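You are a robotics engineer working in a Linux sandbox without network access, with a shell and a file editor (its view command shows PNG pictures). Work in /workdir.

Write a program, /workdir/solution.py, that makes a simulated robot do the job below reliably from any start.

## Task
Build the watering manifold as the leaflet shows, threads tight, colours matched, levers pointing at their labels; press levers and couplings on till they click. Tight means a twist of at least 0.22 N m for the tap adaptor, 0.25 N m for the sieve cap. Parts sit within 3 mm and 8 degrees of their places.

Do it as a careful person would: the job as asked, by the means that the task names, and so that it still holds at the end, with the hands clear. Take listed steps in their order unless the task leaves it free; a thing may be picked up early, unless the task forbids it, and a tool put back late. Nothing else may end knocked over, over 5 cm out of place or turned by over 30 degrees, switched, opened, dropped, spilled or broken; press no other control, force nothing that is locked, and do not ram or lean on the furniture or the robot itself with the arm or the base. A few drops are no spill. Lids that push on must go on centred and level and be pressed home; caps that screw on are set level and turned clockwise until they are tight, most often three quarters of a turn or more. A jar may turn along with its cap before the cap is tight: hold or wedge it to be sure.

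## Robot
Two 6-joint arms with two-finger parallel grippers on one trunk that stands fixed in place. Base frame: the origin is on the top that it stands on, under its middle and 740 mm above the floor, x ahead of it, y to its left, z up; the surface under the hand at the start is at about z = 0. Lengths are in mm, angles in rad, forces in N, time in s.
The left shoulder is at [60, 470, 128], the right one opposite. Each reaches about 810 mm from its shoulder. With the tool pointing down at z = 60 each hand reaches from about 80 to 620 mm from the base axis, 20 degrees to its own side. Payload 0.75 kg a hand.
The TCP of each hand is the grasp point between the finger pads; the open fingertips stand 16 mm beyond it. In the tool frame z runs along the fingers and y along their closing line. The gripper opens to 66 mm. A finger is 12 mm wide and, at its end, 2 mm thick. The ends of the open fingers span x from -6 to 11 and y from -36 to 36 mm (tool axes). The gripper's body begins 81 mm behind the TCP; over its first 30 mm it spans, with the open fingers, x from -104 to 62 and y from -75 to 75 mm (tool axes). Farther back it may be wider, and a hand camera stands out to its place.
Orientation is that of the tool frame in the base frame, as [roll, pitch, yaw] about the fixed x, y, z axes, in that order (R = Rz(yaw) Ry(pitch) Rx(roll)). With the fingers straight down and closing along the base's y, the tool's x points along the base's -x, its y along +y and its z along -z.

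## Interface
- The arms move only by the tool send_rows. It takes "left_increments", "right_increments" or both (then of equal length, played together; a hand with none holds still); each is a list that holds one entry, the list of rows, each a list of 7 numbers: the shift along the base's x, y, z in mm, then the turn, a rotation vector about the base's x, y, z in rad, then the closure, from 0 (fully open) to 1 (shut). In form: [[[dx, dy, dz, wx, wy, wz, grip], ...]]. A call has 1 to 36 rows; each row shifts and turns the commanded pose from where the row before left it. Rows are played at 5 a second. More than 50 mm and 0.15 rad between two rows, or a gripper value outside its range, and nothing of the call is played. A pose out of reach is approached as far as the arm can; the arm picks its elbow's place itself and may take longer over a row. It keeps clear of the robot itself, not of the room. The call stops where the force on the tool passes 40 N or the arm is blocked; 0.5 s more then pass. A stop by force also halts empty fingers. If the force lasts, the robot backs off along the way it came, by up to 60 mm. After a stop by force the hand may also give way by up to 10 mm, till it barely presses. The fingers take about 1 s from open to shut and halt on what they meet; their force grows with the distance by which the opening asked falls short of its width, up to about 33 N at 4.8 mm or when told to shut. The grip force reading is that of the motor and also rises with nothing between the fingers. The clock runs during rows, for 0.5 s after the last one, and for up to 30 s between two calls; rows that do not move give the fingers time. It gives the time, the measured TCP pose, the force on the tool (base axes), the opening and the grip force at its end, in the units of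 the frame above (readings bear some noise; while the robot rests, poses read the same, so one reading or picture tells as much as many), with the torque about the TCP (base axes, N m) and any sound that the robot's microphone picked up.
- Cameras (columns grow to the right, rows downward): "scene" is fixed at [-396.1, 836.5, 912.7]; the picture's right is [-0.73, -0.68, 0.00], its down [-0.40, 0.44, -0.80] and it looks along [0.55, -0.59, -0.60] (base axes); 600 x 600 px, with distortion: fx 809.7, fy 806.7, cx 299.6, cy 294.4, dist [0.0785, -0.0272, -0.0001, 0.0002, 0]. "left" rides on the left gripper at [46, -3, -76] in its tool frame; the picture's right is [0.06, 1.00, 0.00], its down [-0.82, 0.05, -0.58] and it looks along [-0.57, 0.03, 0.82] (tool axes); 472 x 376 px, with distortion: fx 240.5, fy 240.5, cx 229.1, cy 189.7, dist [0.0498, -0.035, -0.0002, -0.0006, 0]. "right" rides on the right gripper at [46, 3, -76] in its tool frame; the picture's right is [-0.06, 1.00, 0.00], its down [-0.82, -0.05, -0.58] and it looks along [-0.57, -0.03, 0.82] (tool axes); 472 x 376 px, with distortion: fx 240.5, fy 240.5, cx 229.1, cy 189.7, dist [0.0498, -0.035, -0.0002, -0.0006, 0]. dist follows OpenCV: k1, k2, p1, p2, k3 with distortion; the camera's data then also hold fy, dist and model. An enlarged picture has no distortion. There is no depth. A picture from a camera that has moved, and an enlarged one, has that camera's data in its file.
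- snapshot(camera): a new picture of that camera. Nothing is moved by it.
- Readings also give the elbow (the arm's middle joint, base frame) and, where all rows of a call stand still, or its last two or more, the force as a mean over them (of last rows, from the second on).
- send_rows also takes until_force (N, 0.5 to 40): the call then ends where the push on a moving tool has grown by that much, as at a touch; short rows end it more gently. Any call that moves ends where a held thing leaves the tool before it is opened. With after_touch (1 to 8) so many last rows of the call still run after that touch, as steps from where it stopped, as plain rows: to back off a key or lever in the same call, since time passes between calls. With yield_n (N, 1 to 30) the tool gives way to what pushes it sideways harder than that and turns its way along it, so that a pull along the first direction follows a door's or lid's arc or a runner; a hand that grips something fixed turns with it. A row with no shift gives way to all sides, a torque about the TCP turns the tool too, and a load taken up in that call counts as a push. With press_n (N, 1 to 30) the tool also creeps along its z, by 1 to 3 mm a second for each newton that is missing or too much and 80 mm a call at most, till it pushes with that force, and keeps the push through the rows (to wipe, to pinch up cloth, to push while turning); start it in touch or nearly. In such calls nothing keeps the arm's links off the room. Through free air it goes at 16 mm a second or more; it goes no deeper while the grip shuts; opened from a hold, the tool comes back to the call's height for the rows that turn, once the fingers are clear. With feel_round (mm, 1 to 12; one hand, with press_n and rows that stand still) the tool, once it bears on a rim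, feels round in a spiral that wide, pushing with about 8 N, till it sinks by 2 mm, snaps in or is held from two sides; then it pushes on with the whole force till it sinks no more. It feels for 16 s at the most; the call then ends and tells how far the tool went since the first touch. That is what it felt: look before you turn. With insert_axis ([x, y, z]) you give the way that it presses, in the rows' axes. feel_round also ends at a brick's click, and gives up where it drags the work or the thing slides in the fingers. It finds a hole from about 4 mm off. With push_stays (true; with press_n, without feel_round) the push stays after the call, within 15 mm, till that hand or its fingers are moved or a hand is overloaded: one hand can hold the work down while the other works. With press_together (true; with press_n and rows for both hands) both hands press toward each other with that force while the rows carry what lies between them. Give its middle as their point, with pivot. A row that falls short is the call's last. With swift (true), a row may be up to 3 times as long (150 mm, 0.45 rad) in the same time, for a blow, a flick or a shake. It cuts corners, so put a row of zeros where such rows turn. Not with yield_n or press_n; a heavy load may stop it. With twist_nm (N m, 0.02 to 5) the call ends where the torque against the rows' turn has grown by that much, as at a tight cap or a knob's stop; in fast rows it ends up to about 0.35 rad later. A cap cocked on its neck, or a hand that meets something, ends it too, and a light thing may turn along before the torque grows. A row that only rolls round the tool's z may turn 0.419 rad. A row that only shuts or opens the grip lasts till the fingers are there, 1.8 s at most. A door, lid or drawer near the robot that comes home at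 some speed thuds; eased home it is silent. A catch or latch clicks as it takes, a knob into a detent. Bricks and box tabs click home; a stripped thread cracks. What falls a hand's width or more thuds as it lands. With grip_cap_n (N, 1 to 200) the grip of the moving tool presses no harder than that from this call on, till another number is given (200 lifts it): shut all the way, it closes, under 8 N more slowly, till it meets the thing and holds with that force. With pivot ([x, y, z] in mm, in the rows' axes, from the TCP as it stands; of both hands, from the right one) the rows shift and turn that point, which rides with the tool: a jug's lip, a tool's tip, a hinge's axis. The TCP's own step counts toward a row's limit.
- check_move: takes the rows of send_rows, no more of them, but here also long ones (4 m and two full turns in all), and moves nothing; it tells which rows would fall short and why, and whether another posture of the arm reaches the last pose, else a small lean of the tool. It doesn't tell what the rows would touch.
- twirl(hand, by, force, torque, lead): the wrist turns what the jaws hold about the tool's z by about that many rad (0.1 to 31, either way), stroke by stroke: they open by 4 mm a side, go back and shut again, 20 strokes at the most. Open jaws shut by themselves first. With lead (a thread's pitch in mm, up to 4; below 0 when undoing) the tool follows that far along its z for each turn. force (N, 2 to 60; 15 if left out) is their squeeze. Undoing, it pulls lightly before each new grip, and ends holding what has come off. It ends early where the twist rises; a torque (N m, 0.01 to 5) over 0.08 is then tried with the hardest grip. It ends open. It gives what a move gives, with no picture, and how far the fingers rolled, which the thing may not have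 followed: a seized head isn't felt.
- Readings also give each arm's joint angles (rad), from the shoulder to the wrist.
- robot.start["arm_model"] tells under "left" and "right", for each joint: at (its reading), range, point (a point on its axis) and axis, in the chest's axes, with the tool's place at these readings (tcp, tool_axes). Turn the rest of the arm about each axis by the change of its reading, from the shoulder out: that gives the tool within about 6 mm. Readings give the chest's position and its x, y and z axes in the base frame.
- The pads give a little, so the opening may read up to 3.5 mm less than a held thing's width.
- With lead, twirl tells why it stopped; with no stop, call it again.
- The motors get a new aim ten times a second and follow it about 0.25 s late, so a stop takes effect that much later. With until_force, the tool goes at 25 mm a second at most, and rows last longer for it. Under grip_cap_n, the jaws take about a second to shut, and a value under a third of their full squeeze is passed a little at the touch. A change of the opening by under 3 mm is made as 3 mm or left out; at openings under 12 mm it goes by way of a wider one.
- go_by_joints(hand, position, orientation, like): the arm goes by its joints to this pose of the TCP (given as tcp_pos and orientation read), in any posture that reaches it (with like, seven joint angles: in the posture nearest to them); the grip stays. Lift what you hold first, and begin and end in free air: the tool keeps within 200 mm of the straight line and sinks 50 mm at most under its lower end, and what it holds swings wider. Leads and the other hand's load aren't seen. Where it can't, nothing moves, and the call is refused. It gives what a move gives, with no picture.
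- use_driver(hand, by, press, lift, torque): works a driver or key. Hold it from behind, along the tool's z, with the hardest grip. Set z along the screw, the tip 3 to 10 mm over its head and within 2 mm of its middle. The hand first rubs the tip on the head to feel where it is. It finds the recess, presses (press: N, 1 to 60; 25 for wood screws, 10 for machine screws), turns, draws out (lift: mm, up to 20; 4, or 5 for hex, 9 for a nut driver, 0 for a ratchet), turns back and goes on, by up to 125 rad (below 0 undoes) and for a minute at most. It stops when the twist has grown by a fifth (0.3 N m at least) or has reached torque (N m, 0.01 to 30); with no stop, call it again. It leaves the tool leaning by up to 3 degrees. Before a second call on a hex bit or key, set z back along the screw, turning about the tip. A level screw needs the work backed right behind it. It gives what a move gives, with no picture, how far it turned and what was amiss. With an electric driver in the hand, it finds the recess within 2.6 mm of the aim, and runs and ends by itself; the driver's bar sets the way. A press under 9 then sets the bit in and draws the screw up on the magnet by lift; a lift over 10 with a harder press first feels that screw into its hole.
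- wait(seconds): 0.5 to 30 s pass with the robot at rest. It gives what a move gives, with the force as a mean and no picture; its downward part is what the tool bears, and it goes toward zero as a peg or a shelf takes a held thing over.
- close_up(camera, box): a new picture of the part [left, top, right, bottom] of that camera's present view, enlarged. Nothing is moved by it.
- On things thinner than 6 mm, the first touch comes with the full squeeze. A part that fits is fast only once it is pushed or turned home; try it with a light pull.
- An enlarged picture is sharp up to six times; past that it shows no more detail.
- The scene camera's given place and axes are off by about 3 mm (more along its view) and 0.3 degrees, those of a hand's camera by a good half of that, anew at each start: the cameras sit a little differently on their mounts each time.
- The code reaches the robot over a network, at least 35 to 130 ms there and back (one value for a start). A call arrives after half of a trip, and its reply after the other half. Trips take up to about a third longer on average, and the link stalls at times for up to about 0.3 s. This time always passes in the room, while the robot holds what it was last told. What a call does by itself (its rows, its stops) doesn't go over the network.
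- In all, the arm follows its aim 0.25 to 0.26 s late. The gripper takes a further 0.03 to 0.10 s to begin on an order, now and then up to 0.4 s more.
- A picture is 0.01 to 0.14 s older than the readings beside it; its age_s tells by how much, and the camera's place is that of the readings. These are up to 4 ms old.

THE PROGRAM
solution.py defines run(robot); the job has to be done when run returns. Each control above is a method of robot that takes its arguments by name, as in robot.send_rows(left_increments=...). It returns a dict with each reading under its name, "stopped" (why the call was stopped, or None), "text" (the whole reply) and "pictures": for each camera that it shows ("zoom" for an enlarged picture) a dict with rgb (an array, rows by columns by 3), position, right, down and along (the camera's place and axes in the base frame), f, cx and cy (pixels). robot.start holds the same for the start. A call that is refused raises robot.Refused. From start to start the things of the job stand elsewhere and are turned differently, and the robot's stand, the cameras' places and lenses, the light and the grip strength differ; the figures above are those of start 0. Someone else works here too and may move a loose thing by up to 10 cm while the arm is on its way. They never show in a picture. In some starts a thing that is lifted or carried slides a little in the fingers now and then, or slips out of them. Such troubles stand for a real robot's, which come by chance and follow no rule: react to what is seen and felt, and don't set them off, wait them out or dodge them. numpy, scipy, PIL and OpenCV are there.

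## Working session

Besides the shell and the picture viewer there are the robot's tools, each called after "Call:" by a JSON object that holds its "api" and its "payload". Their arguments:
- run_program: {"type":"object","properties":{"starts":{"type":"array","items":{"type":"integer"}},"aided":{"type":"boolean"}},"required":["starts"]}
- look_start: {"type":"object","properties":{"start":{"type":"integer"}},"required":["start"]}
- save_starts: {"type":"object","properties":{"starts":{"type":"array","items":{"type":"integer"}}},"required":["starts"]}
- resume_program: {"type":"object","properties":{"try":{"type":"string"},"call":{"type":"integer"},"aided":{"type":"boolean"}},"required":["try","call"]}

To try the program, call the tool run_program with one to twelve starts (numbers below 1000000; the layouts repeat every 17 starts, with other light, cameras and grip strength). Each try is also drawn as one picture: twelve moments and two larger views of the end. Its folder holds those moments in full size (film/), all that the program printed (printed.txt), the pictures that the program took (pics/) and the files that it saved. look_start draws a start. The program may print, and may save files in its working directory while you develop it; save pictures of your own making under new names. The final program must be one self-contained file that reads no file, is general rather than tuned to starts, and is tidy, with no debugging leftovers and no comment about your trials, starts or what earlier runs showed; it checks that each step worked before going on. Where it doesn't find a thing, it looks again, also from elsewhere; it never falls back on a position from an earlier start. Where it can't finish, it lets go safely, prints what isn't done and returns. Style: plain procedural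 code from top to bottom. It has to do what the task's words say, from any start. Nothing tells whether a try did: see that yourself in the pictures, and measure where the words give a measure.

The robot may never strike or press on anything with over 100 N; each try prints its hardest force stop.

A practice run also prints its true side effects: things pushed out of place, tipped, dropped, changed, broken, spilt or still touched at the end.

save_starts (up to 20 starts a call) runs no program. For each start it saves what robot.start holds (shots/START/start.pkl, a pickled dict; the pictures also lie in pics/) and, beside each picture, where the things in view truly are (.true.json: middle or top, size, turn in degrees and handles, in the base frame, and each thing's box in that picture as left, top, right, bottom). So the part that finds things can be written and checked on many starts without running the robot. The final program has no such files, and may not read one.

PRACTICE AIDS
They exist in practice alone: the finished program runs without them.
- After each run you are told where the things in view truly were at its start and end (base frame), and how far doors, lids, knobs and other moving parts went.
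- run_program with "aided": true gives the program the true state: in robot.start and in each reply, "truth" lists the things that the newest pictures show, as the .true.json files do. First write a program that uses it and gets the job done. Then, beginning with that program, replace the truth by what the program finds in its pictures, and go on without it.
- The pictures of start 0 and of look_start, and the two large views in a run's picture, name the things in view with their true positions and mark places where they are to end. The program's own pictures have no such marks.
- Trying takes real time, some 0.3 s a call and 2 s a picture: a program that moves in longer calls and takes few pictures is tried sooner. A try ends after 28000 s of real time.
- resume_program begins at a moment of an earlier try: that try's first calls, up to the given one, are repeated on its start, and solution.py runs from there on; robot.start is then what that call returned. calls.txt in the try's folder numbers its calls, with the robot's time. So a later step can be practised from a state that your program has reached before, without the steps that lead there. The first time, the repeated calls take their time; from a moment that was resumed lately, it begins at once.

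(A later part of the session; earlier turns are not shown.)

```bash
cd /workdir; ls -R runs/002_start9 | head -60; head -c 3000 runs/002_start9/printed.txt; cat runs/002_start9/calls.txt
```

```text
runs/002_start9:
calls.txt
film
film.png
pics
printed.txt
solution.py
z0.png
z1.png
z2.png
z3.png
z4.png
z5.png
z6.png
z7.png

runs/002_start9/film:
00_0s.png
01_0s.png
02_0s.png
03_0s.png
04_0s.png
05_0s.png
06_2s.png
07_2s.png
08_2s.png
09_2s.png
10_2s.png
11_2s.png

runs/002_start9/pics:
000_left.json
000_left.png
000_right.json
000_right.png
000_scene.json
000_scene.png
001_zoom.json
001_zoom.png
002_zoom.json
002_zoom.png
003_zoom.json
003_zoom.png
004_zoom.json
004_zoom.png
005_zoom.json
005_zoom.png
006_zoom.json
006_zoom.png
007_zoom.json
007_zoom.png
008_zoom.json
008_zoom.png
009_zoom.json
009_zoom.png
010_left.json
010_left.png
['Refused', 'start']
[{'name': 'check valve', 'centre': [469.0, 238.0, 12.0], 'size': [21.0, 21.0, 23.0], 'yaw': -24.0, 'tilt': 0, 'foot_top_z': [0.0, 23.0]}, {'name': 'check valve', 'centre': [455.0, 78.0, 12.0], 'size': [21.0, 21.0, 23.0], 'yaw': 117.0, 'tilt': 0, 'foot_top_z': [0.0, 23.0]}, {'name': 'check valve', 'centre': [199.0, 314.0, 12.0], 'size': [21.0, 21.0, 23.0], 'yaw': -160.0, 'tilt': 0, 'foot_top_z': [0.0, 23.0]}, {'name': 'check valve', 'centre': [143.0, 130.0, 12.0], 'size': [21.0, 21.0, 23.0], 'yaw': -177.0, 'tilt': 0, 'foot_top_z': [0.0, 23.0]}, {'name': 'mesh sieve', 'centre': [386.0, 325.0, 23.0], 'size': [31.0, 31.0, 46.0], 'yaw': 149.0, 'tilt': 0, 'foot_top_z': [0.0, 46.0]}, {'name': 'tap adaptor', 'centre': [360.0, 218.0, 22.0], 'size': [38.0, 38.0, 43.0], 'yaw': 35.0, 'tilt': 0, 'foot_top_z': [0.0, 43.0]}, {'name': 'red hose coupling', 'centre': [268.0, -484.0, 15.0], 'size': [30.0, 30.0, 50.0], 'yaw': -81.0, 'tilt':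 90, 'foot_top_z': [0.0, 30.0]}, {'name': 'red tap lever', 'centre': [429.0, -309.0, 8.0], 'size': [20.0, 46.0, 16.0], 'yaw': 133.0, 'tilt': 0, 'foot_top_z': [0.0, 16.0]}, {'name': 'tap adaptor', 'centre': [567.0, 347.0, 22.0], 'size': [38.0, 38.0, 43.0], 'yaw': -94.0, 'tilt': 0, 'foot_top_z': [0.0, 43.0]}, {'name': 'yellow hose coupling', 'centre': [339.0, -331.0, 15.0], 'size': [30.0, 30.0, 50.0], 'yaw': 25.0, 'tilt': 90, 'foot_top_z': [0.0, 30.0]}, {'name': 'yellow tap lever', 'centre': [445.0, -104.0, 8.0], 'size': [20.0, 46.0, 16.0], 'yaw': -104.0, 'tilt': 0, 'foot_top_z': [0.0, 16.0]}, {'name': 'tap adaptor', 'centre': [209.0, 182.0, 22.0], 'size': [38.0, 38.0, 43.0], 'yaw': 112.0, 'tilt': 0, 'foot_top_z': [0.0, 43.0]}, {'name': 'blue hose coupling', 'centre': [215.0, -23.0, 15.0], 'size': [30.0, 30.0, 50.0], 'yaw': -125.0, 'tilt': 90, 'foot_top_z': [0.0, 30.0]}, {'name': 'blue tap lever', 'centre': [338.0, -409.0, 8.0], 'size': [20.0, 46.0, 16.0], 'yaw': -3.0, 'tilt': 0, 'foot_top_z': [0.0, 16.0]}, {'name': 'tap adaptor', 'centre': [93.0, 311.0, 22.0], 'size': [38.0, 38.0, 43.0], 'yaw': 26.0, 'tilt': 0, 'foot_top_z': [0.0, 43.0]}, {'name': 'orange hose coupling', 'centre': [193.0, -109.0, 15.0], 'size': [30.0, 30.0, 50.0], 'yaw': -108.0, 'tilt': 90, 'foot_top_z': [0.0, 30.0]}]
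2.51 times; it has an f, cx and cy of its own {'position': array([  45.8, -103.5, 1157.1]), 'right': array([ 0.3068, -0.9518,  0.    ]), 'down': array([-0.9115, -0.2939, -0.2878]), 'along': array([ 0.2739,  0.0883, -0.9577]), 'f': 1430.4, 'cx': 149.7, 'cy': 584.7, 'age_s': 0.093} (600, 600, 3)
5.02 times; it has an f, cx and cy of its own {'position': array([  45.8, -103.5, 1157.1]), 'right': array([ 0.3068, -0.9518,  0.    ]), 'down': array([-0.9115, -0.2939, -0.2878]), 'along': array([ 0.2739,  0.0883, -0.9577]), 'f': 2853.2, 'cx': 248.0, 'cy': 1071.0, 'age_s': 0.122} (600, 600, 3)
5.03 times; it has an f, cx and cy of its own {'position': array([  45.8, -103.5, 1157.1]), 'right': array([ 0.3068, -0.9518,  0.    ]), 'down': arra1 0.1 s close_up
2 0.3 s close_up
3 0.5 s close_up
4 0.8 s close_up
5 1.0 s close_up
6 1.2 s close_up
7 1.5 s close_up
8 1.8 s close_up
9 2.0 s close_up
10 2.0 s snapshot
```

View /workdir/runs/002_start9/film.png

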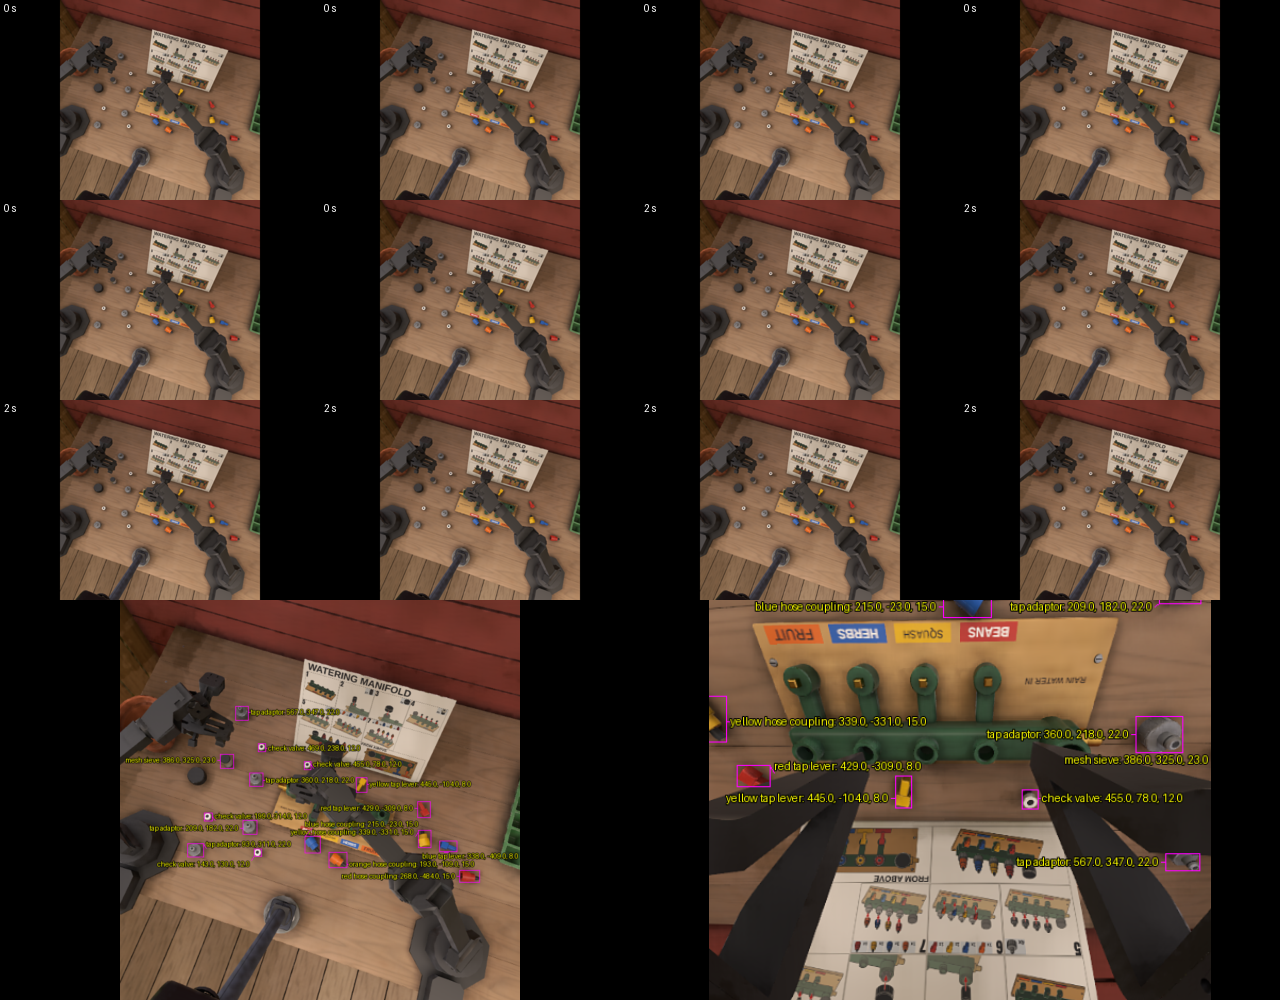

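```bash
cd /workdir; python3 -c "
from PIL import Image
W=Image.new('RGB',(1200,1200))
for k,i in enumerate([1,2,3,4]):
    W.paste(Image.open(f'runs/002_start9/z{i}.png'),((k%2)*600,(k//2)*600))
W.save('v/a.png')
"
```

```text
(no output)
```

View /workdir/v/a.png

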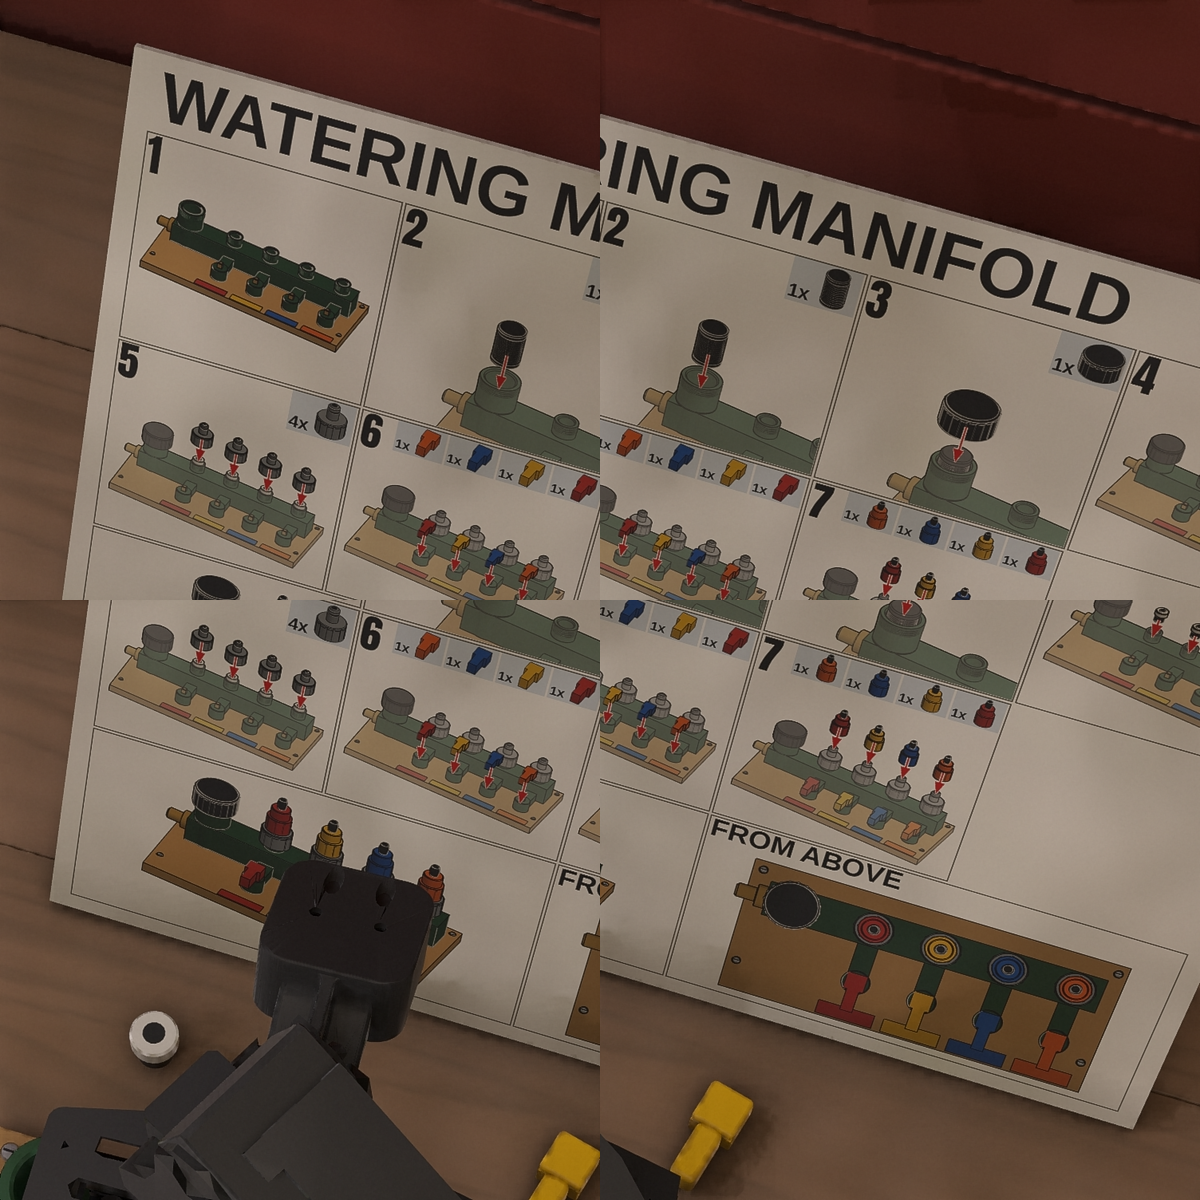

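```bash
cd /workdir
cat > solution.py <<'E'
import numpy as np, time, pickle
from scipy.spatial.transform import Rotation as Ro
def run(robot):
    st=dict(robot.start)
    def go(h,p,R,g=0):
        p0=np.array(st[h+'_tcp_pos']);R0=Ro.from_euler('xyz',st[h+'_orientation'])
        d=np.array(p)-p0; w=(R*R0.inv()).as_rotvec()
        n=int(max(np.linalg.norm(d)/40,np.linalg.norm(w)/0.12))+1
        t=time.time()
        r=robot.send_rows(**{h+'_increments':[[list(d/n)+list(w/n)+[g]]*n]})
        st.update(r)
        print('go',h,p,time.time()-t,r['stopped'],list(r['pictures']) if 'pictures' in r else None, r[h+'_tcp_pos'],r[h+'_orientation'])
        return r
    D=Ro.from_euler('xyz',[np.pi,0,np.pi])
    r=go('right',[300,-470,300],D); print(r['text']); print(r.keys())
    go('left',[300,470,300],D)
    t=time.time();robot.snapshot(camera='scene');print(time.time()-t)
    for b in [[210,230,430,450],[220,250,320,350],[270,265,370,365],[320,280,420,380],[80,210,230,360],[420,280,550,410],[260,340,360,440]]:
        t=time.time();robot.close_up(camera='scene',box=b);print(time.time()-t)
    for h,p in [('left',[350,100,170]),('left',[350,100,110]),('left',[330,40,110]),('left',[360,218,70]),('left',[386,325,70]),('left',[199,314,50]),('left',[300,470,300]),('right',[330,-100,150]),('right',[320,-100,90]),('right',[339,-331,60]),('right',[429,-309,50])]:
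        go(h,p,D)
        t=time.time();robot.close_up(camera=h,box=[111,40,347,228]);print(time.time()-t)
E
```

```text
(no output)
```

Call:
{"api": "run_program", "payload": {"starts": [9]}}

```text
start 9: the program ran to its end; ended at 24 s after 32 calls; force stops 1, the hardest at 46 N; side effects: none; picture: runs/003_start9/film.png
truly, at the start (base frame, mm): check valve middle [469.0, 238.0, 12.0], turned -24.0 degrees; check valve middle [455.0, 78.0, 12.0], turned 117.0 degrees; check valve middle [199.0, 314.0, 12.0], turned -160.0 degrees; check valve middle [143.0, 130.0, 12.0], turned -177.0 degrees; mesh sieve middle [386.0, 325.0, 23.0], turned 149.0 degrees; tap adaptor middle [360.0, 218.0, 22.0], turned 35.0 degrees; red hose coupling middle [268.0, -484.0, 15.0], turned -81.0 degrees; red tap lever middle [429.0, -309.0, 8.0], turned 133.0 degrees; tap adaptor middle [567.0, 347.0, 22.0], turned -94.0 degrees; yellow hose coupling middle [339.0, -331.0, 15.0], turned 25.0 degrees; yellow tap lever middle [445.0, -104.0, 8.0], turned -104.0 degrees; tap adaptor middle [209.0, 182.0, 22.0], turned 112.0 degrees; blue hose coupling middle [215.0, -23.0, 15.0], turned -125.0 degrees; blue tap lever middle [338.0, -409.0, 8.0], turned -3.0 degrees; tap adaptor middle [93.0, 311.0, 22.0], turned 26.0 degrees; orange hose coupling middle [193.0, -109.0, 15.0], turned -108.0 degrees
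truly, at the end (base frame, mm): check valve middle [469.0, 238.0, 12.0], turned -24.0 degrees; check valve middle [455.0, 78.0, 12.0], turned 117.0 degrees; check valve middle [199.0, 314.0, 12.0], turned -160.0 degrees; check valve middle [143.0, 130.0, 12.0], turned -177.0 degrees; mesh sieve middle [386.0, 325.0, 23.0], turned 149.0 degrees; tap adaptor middle [360.0, 218.0, 22.0], turned 35.0 degrees; red hose coupling middle [268.0, -484.0, 15.0], turned -81.0 degrees; red tap lever middle [429.0, -309.0, 8.0], turned 133.0 degrees; tap adaptor middle [567.0, 347.0, 22.0], turned -94.0 degrees; yellow hose coupling middle [339.0, -331.0, 15.0], turned 25.0 degrees; yellow tap lever middle [445.0, -104.0, 8.0], turned -104.0 degrees; tap adaptor middle [209.0, 182.0, 22.0], turned 112.0 degrees; blue hose coupling middle [215.0, -23.0, 15.0], turned -125.0 degrees; blue tap lever middle [338.0, -409.0, 8.0], turned -3.0 degrees; tap adaptor middle [93.0, 311.0, 22.0], turned 26.0 degrees; orange hose coupling middle [193.0, -109.0, 15.0], turned -108.0 degrees
-0.018, 3.14]
right_ft_force: [1.8, 0.0, -2.6]
right_moment: [-0.07, -0.06, 0.01]
right_grip_width: 65.9
right_gripper_force: 0.0
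right_joint angles: [-0.017, -0.353, 0.0, 1.679, 0.014, 1.833, -0.012]
right_elbow: [12.0, -469.0, 429.9]
right joints allow a turn about the tool's z of: [2.967, -2.967]
chest position: [0.1, -0.1, 128.0]
chest axes: [[1.0, 0.0, 0.0], [0.0, 1.0, 0.0], [0.0, 0.0, 1.0]]
dict_keys(['stopped', 'text', 'time', 'left_tcp_pos', 'left_orientation', 'left_ft_force', 'left_moment', 'left_grip_width', 'left_gripper_force', 'left_joint angles', 'left_elbow', 'right_tcp_pos', 'right_orientation', 'right_ft_force', 'right_moment', 'right_grip_width', 'right_gripper_force', 'right_joint angles', 'right_elbow', "right joints allow a turn about the tool's z of", 'chest position', 'chest axes', 'pictures'])
go left [300, 470, 300] 0.695244550704956 None [] [302.8, 469.1, 301.3] [-3.135, 0.007, -3.137]
0.5975852012634277
0.47757387161254883
0.4761202335357666
0.4510667324066162
0.4197423458099365
0.45051026344299316
0.40169358253479004
0.44143223762512207
go left [350, 100, 170] 1.3027126789093018 None [] [344.4, 103.7, 166.4] [3.131, -0.007, 3.131]
0.37363219261169434
go left [350, 100, 110] 0.5083928108215332 None [] [350.5, 97.4, 115.3] [-3.136, 0.007, 3.138]
0.3355982303619385
go left [330, 40, 110] 0.5012445449829102 None [] [329.2, 42.8, 103.5] [3.131, 0.0, -3.137]
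0.30962705612182617
go left [360, 218, 70] 1.0541749000549316 stopped in row 5 (left hand): the force on the tool passed its limit at 46 N (the readings are from after the stop); the commanded pose is now the measured one [] [331.5, 131.4, 84.6] [3.119, -0.031, 3.054]
0.3456428050994873
go left [386, 325, 70] 0.9317309856414795 None [] [385.7, 320.5, 69.4] [3.134, -0.012, -3.14]
0.3759002685546875
go left [199, 314, 50] 0.8390450477600098 None [] [200.8, 315.9, 55.9] [-3.14, 0.01, 3.136]
0.5954611301422119
go left [300, 470, 300] 1.2111778259277344 None [] [299.6, 469.4, 297.0] [-3.133, 0.002, -3.14]
0.37587738037109375
go right [330, -100, 150] 1.4296319484710693 None [] [327.7, -102.4, 147.3] [-3.13, -0.001, -3.138]
0.585094690322876
go right [320, -100, 90] 0.5352747440338135 None [] [323.5, -98.1, 95.2] [-3.138, 0.007, 3.141]
0.3291008472442627
go right [339, -331, 60] 0.9167096614837646 None [] [336.8, -329.8, 53.3] [3.141, -0.012, 3.141]
0.38422679901123047
go right [429, -309, 50] 0.5819747447967529 None [] [425.6, -310.1, 51.8] [3.134, -0.002, -3.141]
0.32542896270751953
```

```bash
cd /workdir; d=$(ls -d runs/*|tail -1); cat $d/printed.txt; ls $d/pics | grep png | tr '\n' ' '
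```

```text
go right [300, -470, 300] 1.3206884860992432 None [] [300.1, -471.2, 302.7] [3.127, -0.018, 3.14]
time: 3.0
left_tcp_pos: [355.7, 298.6, 269.4]
left_orientation: [3.133, -0.014, 3.138]
left_ft_force: [-2.2, 0.0, -0.7]
left_moment: [-0.06, -0.1, -0.01]
left_grip_width: 65.9
left_gripper_force: 0.0
left_joint angles: [0.525, -0.04, 0.0, 1.48, 0.0, 1.717, 0.522]
left_elbow: [101.1, 445.9, 430.0]
right_tcp_pos: [300.1, -471.2, 302.7]
right_orientation: [3.127, -0.018, 3.14]
right_ft_force: [1.8, 0.0, -2.6]
right_moment: [-0.07, -0.06, 0.01]
right_grip_width: 65.9
right_gripper_force: 0.0
right_joint angles: [-0.017, -0.353, 0.0, 1.679, 0.014, 1.833, -0.012]
right_elbow: [12.0, -469.0, 429.9]
right joints allow a turn about the tool's z of: [2.967, -2.967]
chest position: [0.1, -0.1, 128.0]
chest axes: [[1.0, 0.0, 0.0], [0.0, 1.0, 0.0], [0.0, 0.0, 1.0]]
dict_keys(['stopped', 'text', 'time', 'left_tcp_pos', 'left_orientation', 'left_ft_force', 'left_moment', 'left_grip_width', 'left_gripper_force', 'left_joint angles', 'left_elbow', 'right_tcp_pos', 'right_orientation', 'right_ft_force', 'right_moment', 'right_grip_width', 'right_gripper_force', 'right_joint angles', 'right_elbow', "right joints allow a turn about the tool's z of", 'chest position', 'chest axes', 'pictures'])
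go left [300, 470, 300] 0.695244550704956 None [] [302.8, 469.1, 301.3] [-3.135, 0.007, -3.137]
0.5975852012634277
0.47757387161254883
0.4761202335357666
0.4510667324066162
0.4197423458099365
0.45051026344299316
0.40169358253479004
0.44143223762512207
go left [350, 100, 170] 1.3027126789093018 None [] [344.4, 103.7, 166.4] [3.131, -0.007, 3.131]
0.37363219261169434
go left [350, 100, 110] 0.5083928108215332 None [] [350.5, 97.4, 115.3] [-3.136, 0.007, 3.138]
0.3355982303619385
go left [330, 40, 110] 0.5012445449829102 None [] [329.2, 42.8, 103.5] [3.131, 0.0, -3.137]
0.30962705612182617
go left [360, 218, 70] 1.0541749000549316 stopped in row 5 (left hand): the force on the tool passed its limit at 46 N (the readings are from after the stop); the commanded pose is now the measured one [] [331.5, 131.4, 84.6] [3.119, -0.031, 3.054]
0.3456428050994873
go left [386, 325, 70] 0.9317309856414795 None [] [385.7, 320.5, 69.4] [3.134, -0.012, -3.14]
0.3759002685546875
go left [199, 314, 50] 0.8390450477600098 None [] [200.8, 315.9, 55.9] [-3.14, 0.01, 3.136]
0.5954611301422119
go left [300, 470, 300] 1.2111778259277344 None [] [299.6, 469.4, 297.0] [-3.133, 0.002, -3.14]
0.37587738037109375
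go right [330, -100, 150] 1.4296319484710693 None [] [327.7, -102.4, 147.3] [-3.13, -0.001, -3.138]
0.585094690322876
go right [320, -100, 90] 0.5352747440338135 None [] [323.5, -98.1, 95.2] [-3.138, 0.007, 3.141]
0.3291008472442627
go right [339, -331, 60] 0.9167096614837646 None [] [336.8, -329.8, 53.3] [3.141, -0.012, 3.141]
0.38422679901123047
go right [429, -309, 50] 0.5819747447967529 None [] [425.6, -310.1, 51.8] [3.134, -0.002, -3.141]
0.32542896270751953
000_left.png 000_right.png 000_scene.png 003_scene.png 004_zoom.png 005_zoom.png 006_zoom.png 007_zoom.png 008_zoom.png 009_zoom.png 010_zoom.png 012_zoom.png 014_zoom.png 016_zoom.png 019_zoom.png 021_zoom.png 024_zoom.png 026_zoom.png 029_zoom.png 031_zoom.png 033_zoom.png 035_zoom.png 
```

```bash
cd /workdir; cat > mont.py <<'E'
import sys
from PIL import Image, ImageDraw
def mont(files,out,cols=3,scale=1.0,gain=1.0,label=True):
    ims=[Image.open(f).convert('RGB') if isinstance(f,str) else Image.fromarray(f) for f in files]
    if gain!=1: ims=[i.point(lambda v:min(255,int(255*(v/255)**(1/gain)))) for i in ims]
    w=max(i.width for i in ims);h=max(i.height for i in ims)
    w=int(w*scale);h=int(h*scale)
    W=Image.new('RGB',(w*min(cols,len(ims)),h*((len(ims)+cols-1)//cols)))
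    for k,i in enumerate(ims):
        i=i.resize((int(i.width*scale),int(i.height*scale)),Image.LANCZOS)
        if label and isinstance(files[k],str): ImageDraw.Draw(i).text((3,3),files[k].split('/')[-1],fill=(0,255,255))
        W.paste(i,((k%cols)*w,(k//cols)*h))
    W.save(out)
if __name__=='__main__':
    mont(sys.argv[5:],sys.argv[1],int(sys.argv[2]),float(sys.argv[3]),float(sys.argv[4]))
E
P=runs/003_start9/pics; python3 mont.py v/a.png 3 1 1.3 $P/00[5-9]_zoom.png $P/010_zoom.png;  python3 mont.py v/b.png 3 1 1.3 $P/01[2-9]_zoom.png $P/02[14]_zoom.png $P/029_zoom.png $P/03*_zoom.png
```

```text
(no output)
```

View /workdir/v/a.png

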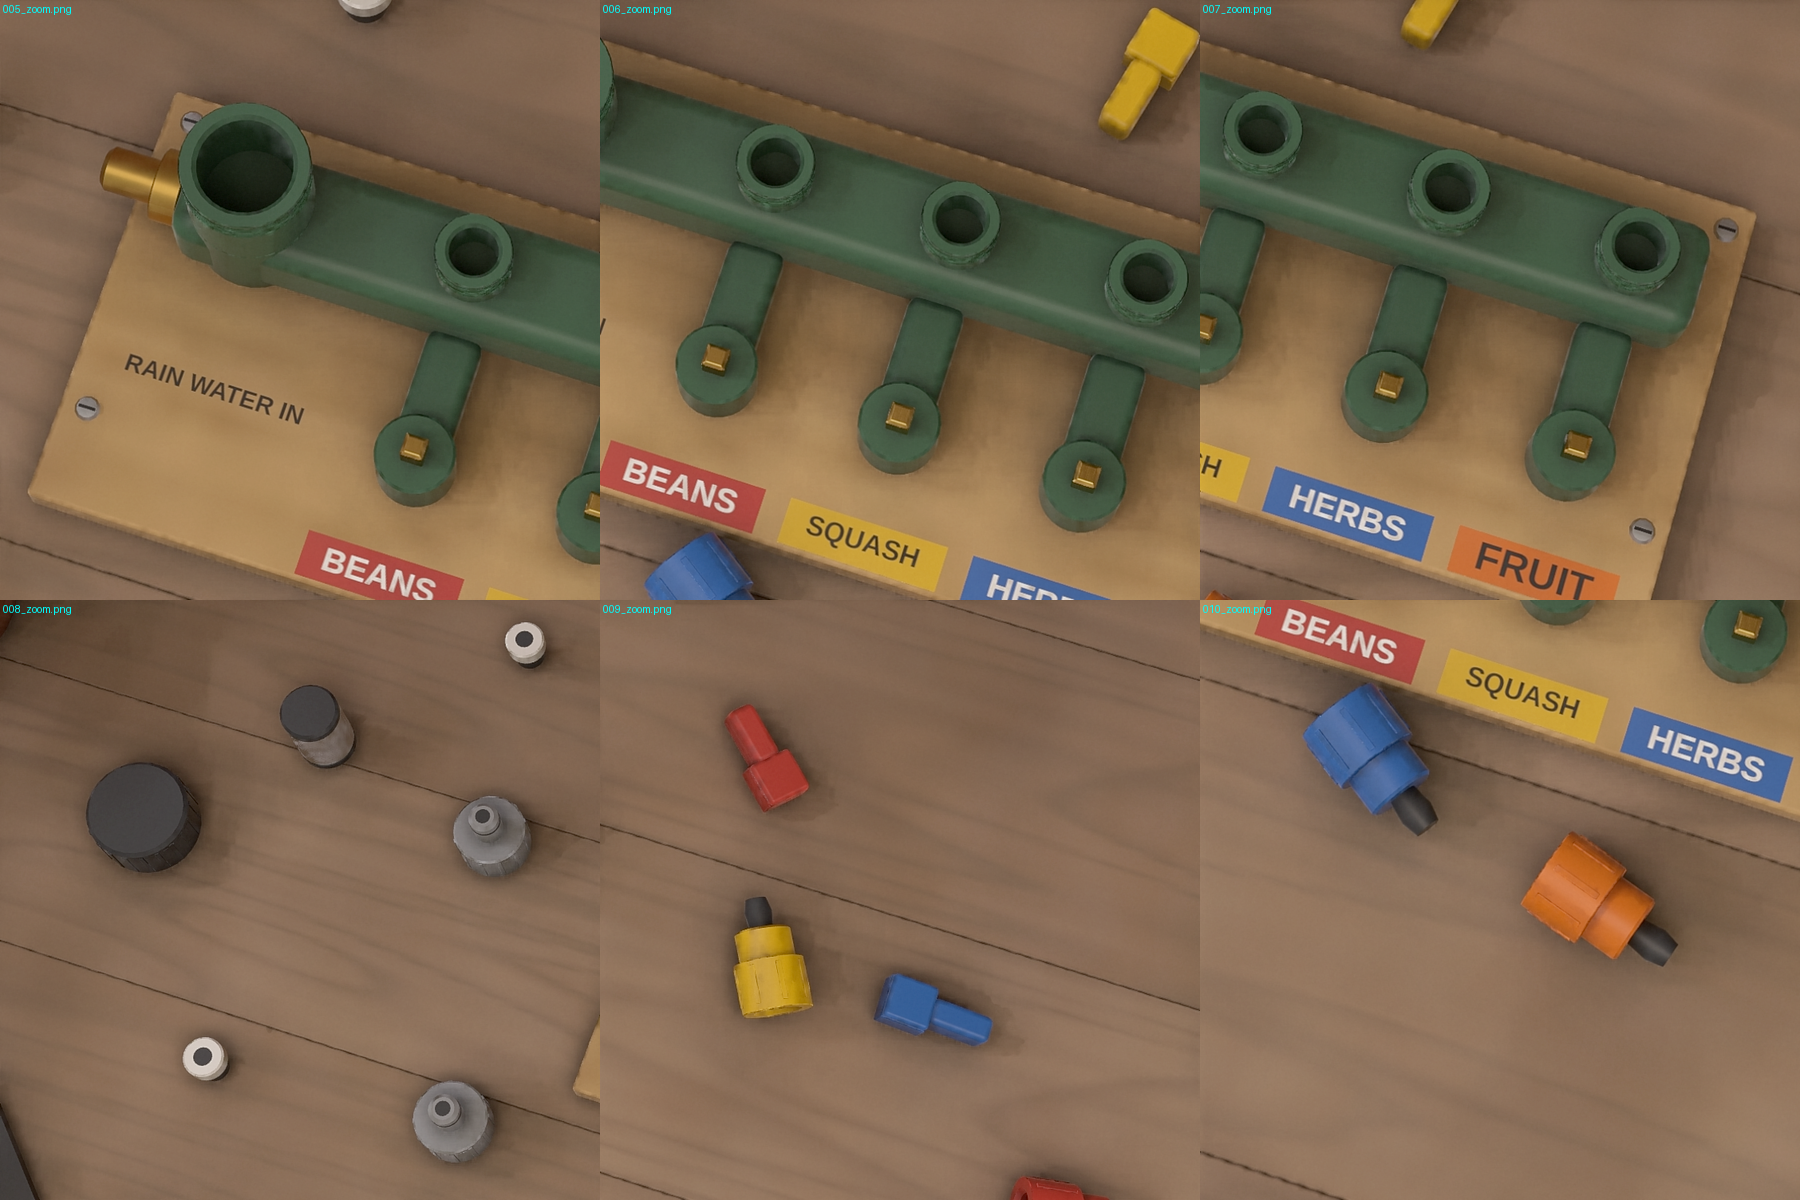

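View /workdir/v/b.png

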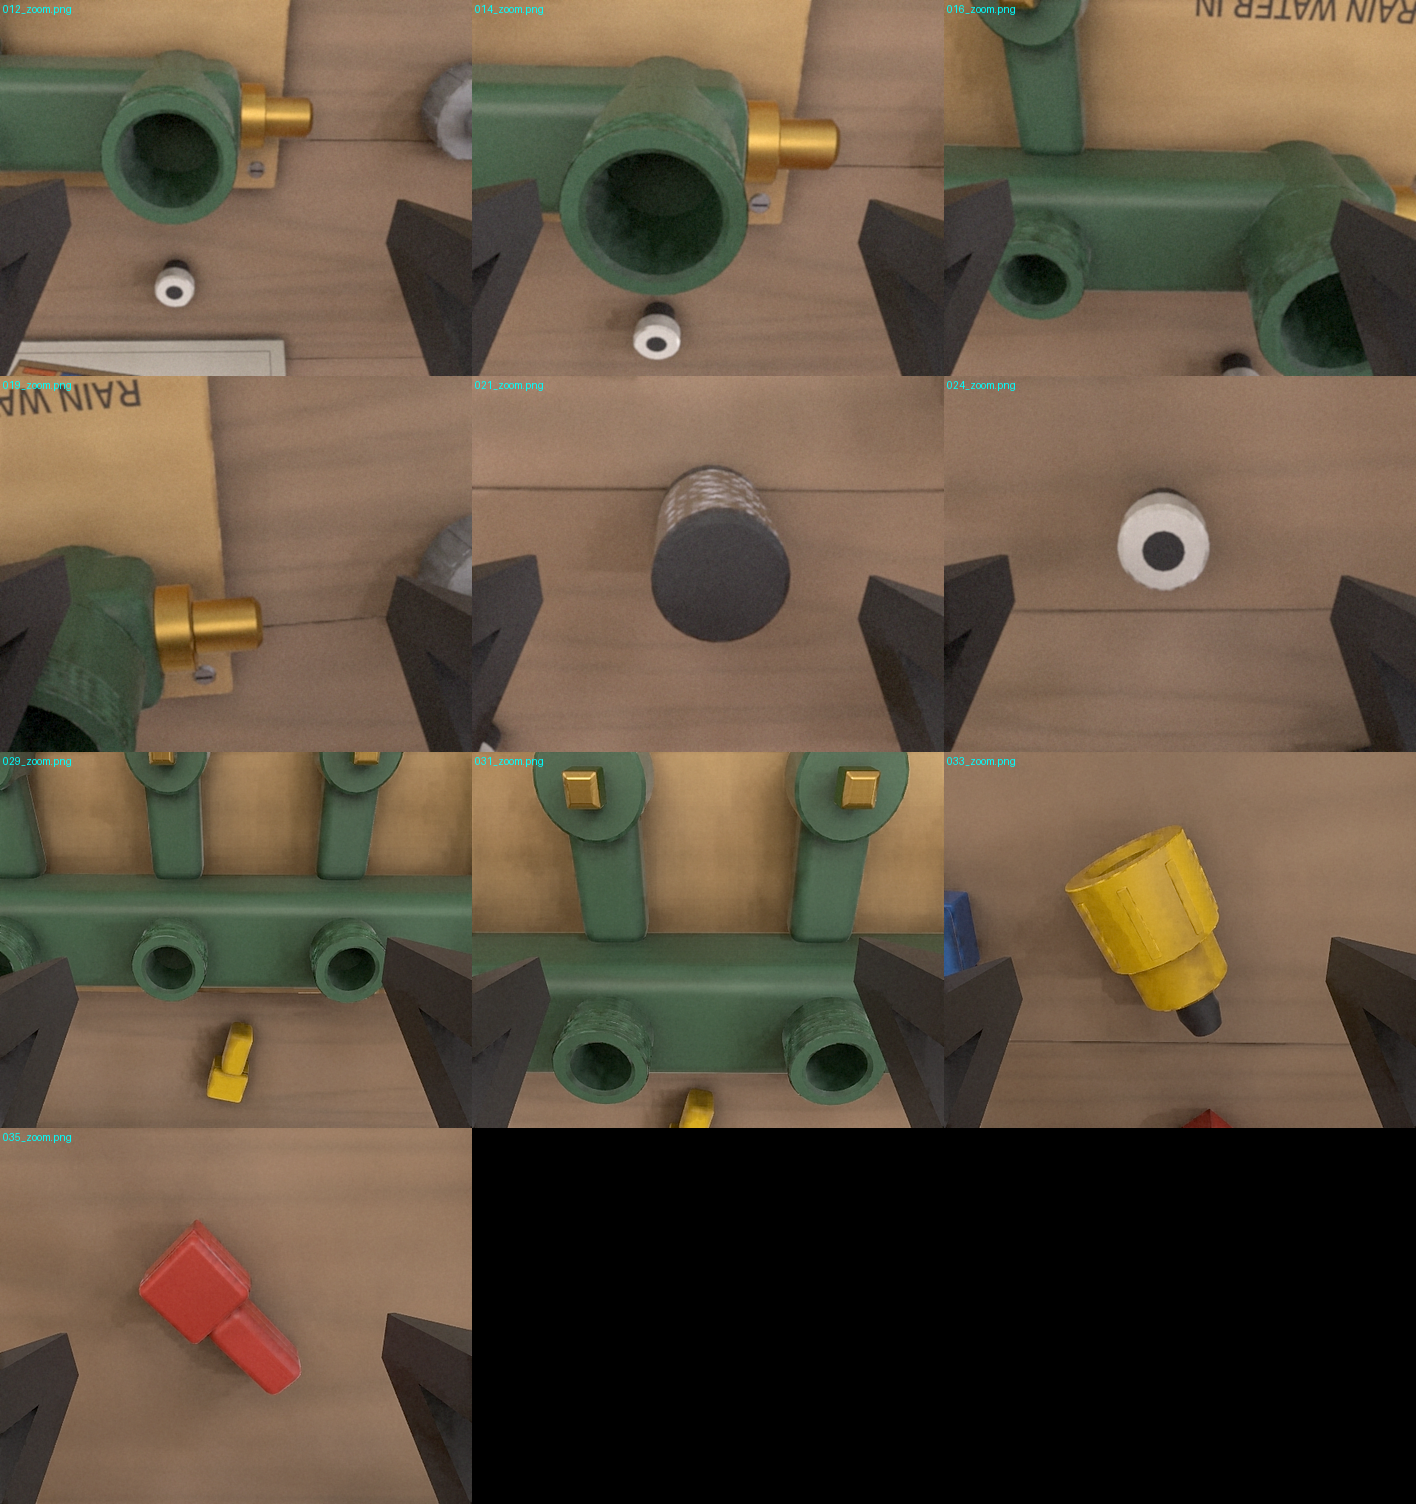

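```bash
cd /workdir; cat > devlog.py <<'E'

class _Log:
    def __init__(s, robot):
        s.r = robot; s.start = robot.start; s.Refused = robot.Refused; s.log = []; s.n = 0
        s.log.append(('start', {}, s.strip(robot.start), None))
    def strip(s, r):
        o = {k: v for k, v in r.items() if k != 'pictures'}
        o['pictures'] = {c: {k: v for k, v in p.items() if k != 'rgb'} for c, p in r.get('pictures', {}).items()}
        return o
    def __getattr__(s, name):
        def f(**kw):
            r = getattr(s.r, name)(**kw); s.n += 1
            s.log.append((name, kw, s.strip(r), dict(TAG)))
            for c, p in r.get('pictures', {}).items():
                import cv2
                cv2.imwrite('p%04d.png' % s.n, p['rgb'][:, :, ::-1])
            return r
        return f
    def save(s):
        import pickle
        pickle.dump(s.log, open('log.pkl', 'wb'))
TAG = {}
def run(robot):
    L = _Log(robot)
    try:
        main(L)
    finally:
        L.save()
E
cat > e1.py <<'E'
import numpy as np, cv2
from scipy.spatial.transform import Rotation as Ro
def main(robot):
    st=dict(robot.start)
    cmd={h:[np.array(st[h+'_tcp_pos']),Ro.from_euler('xyz',st[h+'_orientation'])] for h in ('left','right')}
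    def go(h,p,R,g=0):
        p0,R0=cmd[h]
        d=np.array(p)-p0; w=(R*R0.inv()).as_rotvec()
        n=int(max(np.linalg.norm(d)/45,np.linalg.norm(w)/0.14))+1
        cmd[h]=[np.array(p,float),R]; TAG.update(h=h,p=np.array(p,float),R=R.as_matrix())
        r=robot.send_rows(**{h+'_increments':[[list(d/n)+list(w/n)+[g]]*n]})
        st.update(r)
        if r['stopped']:
            print(r['stopped']); cmd[h]=[np.array(st[h+'_tcp_pos']),Ro.from_euler('xyz',st[h+'_orientation'])]
        return r
    D=Ro.from_euler('xyz',[np.pi,0,np.pi])
    go('right',[260,-560,330],D)
    go('left',[260,560,330],D)
    p=robot.snapshot(camera='scene')['pictures']['scene']
    im=p['rgb'].astype(int)
    v,u=np.nonzero((im[...,1]>im[...,0]+12)&(im[...,1]>im[...,2]+5))
    d=np.outer((u-p['cx'])/p['f'],p['right'])+np.outer((v-p['cy'])/p['f'],p['down'])+p['along']
    P=p['position']+d*((30-p['position'][2])/d[:,2])[:,None]
    k=(abs(P[:,0]-340)<150)&(abs(P[:,1])<350)
    c=np.median(P[k],0); print(c)
    u0,u1,v0,v1=np.percentile(u[k],.5),np.percentile(u[k],99.5),np.percentile(v[k],.5),np.percentile(v[k],99.5)
    s=max(u1-u0,v1-v0)*.5+35;cu,cv=(u0+u1)/2,(v0+v1)/2
    robot.close_up(camera='scene',box=[int(max(0,cu-s)),int(max(0,cv-s)),int(min(600,cu+s)),int(min(600,cv+s))])
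    for a in (0,200,400):
        for b in (0,200,400):
            robot.close_up(camera='scene',box=[a,b,a+200,b+200])
    rng=np.random.default_rng(int(abs(c[0]*10)))
    for h,sg in (('left',1),('right',-1)):
        for i in range(12):
            if i<8:
                q=[rng.uniform(230,340),sg*rng.uniform(0,150),rng.uniform(130,200)]
                R=Ro.from_euler('z',rng.uniform(-1.3,1.3))*Ro.from_rotvec([*rng.normal(0,.04,2),0])*D
            else:
                q=[rng.uniform(200,330),sg*rng.uniform(150,330),rng.uniform(150,240)]
                a=np.arctan2(c[1]-q[1],c[0]-q[0])
                R=Ro.from_euler('z',a)*Ro.from_rotvec([0,-rng.uniform(0,.3),0])*D
            go(h,q,R)
            robot.close_up(camera=h,box=[0,0,472,376]) if i%2 else robot.snapshot(camera=h)
        go(h,[260,sg*560,330],D)
E
cat e1.py devlog.py > solution.py
```

```text
(no output)
```

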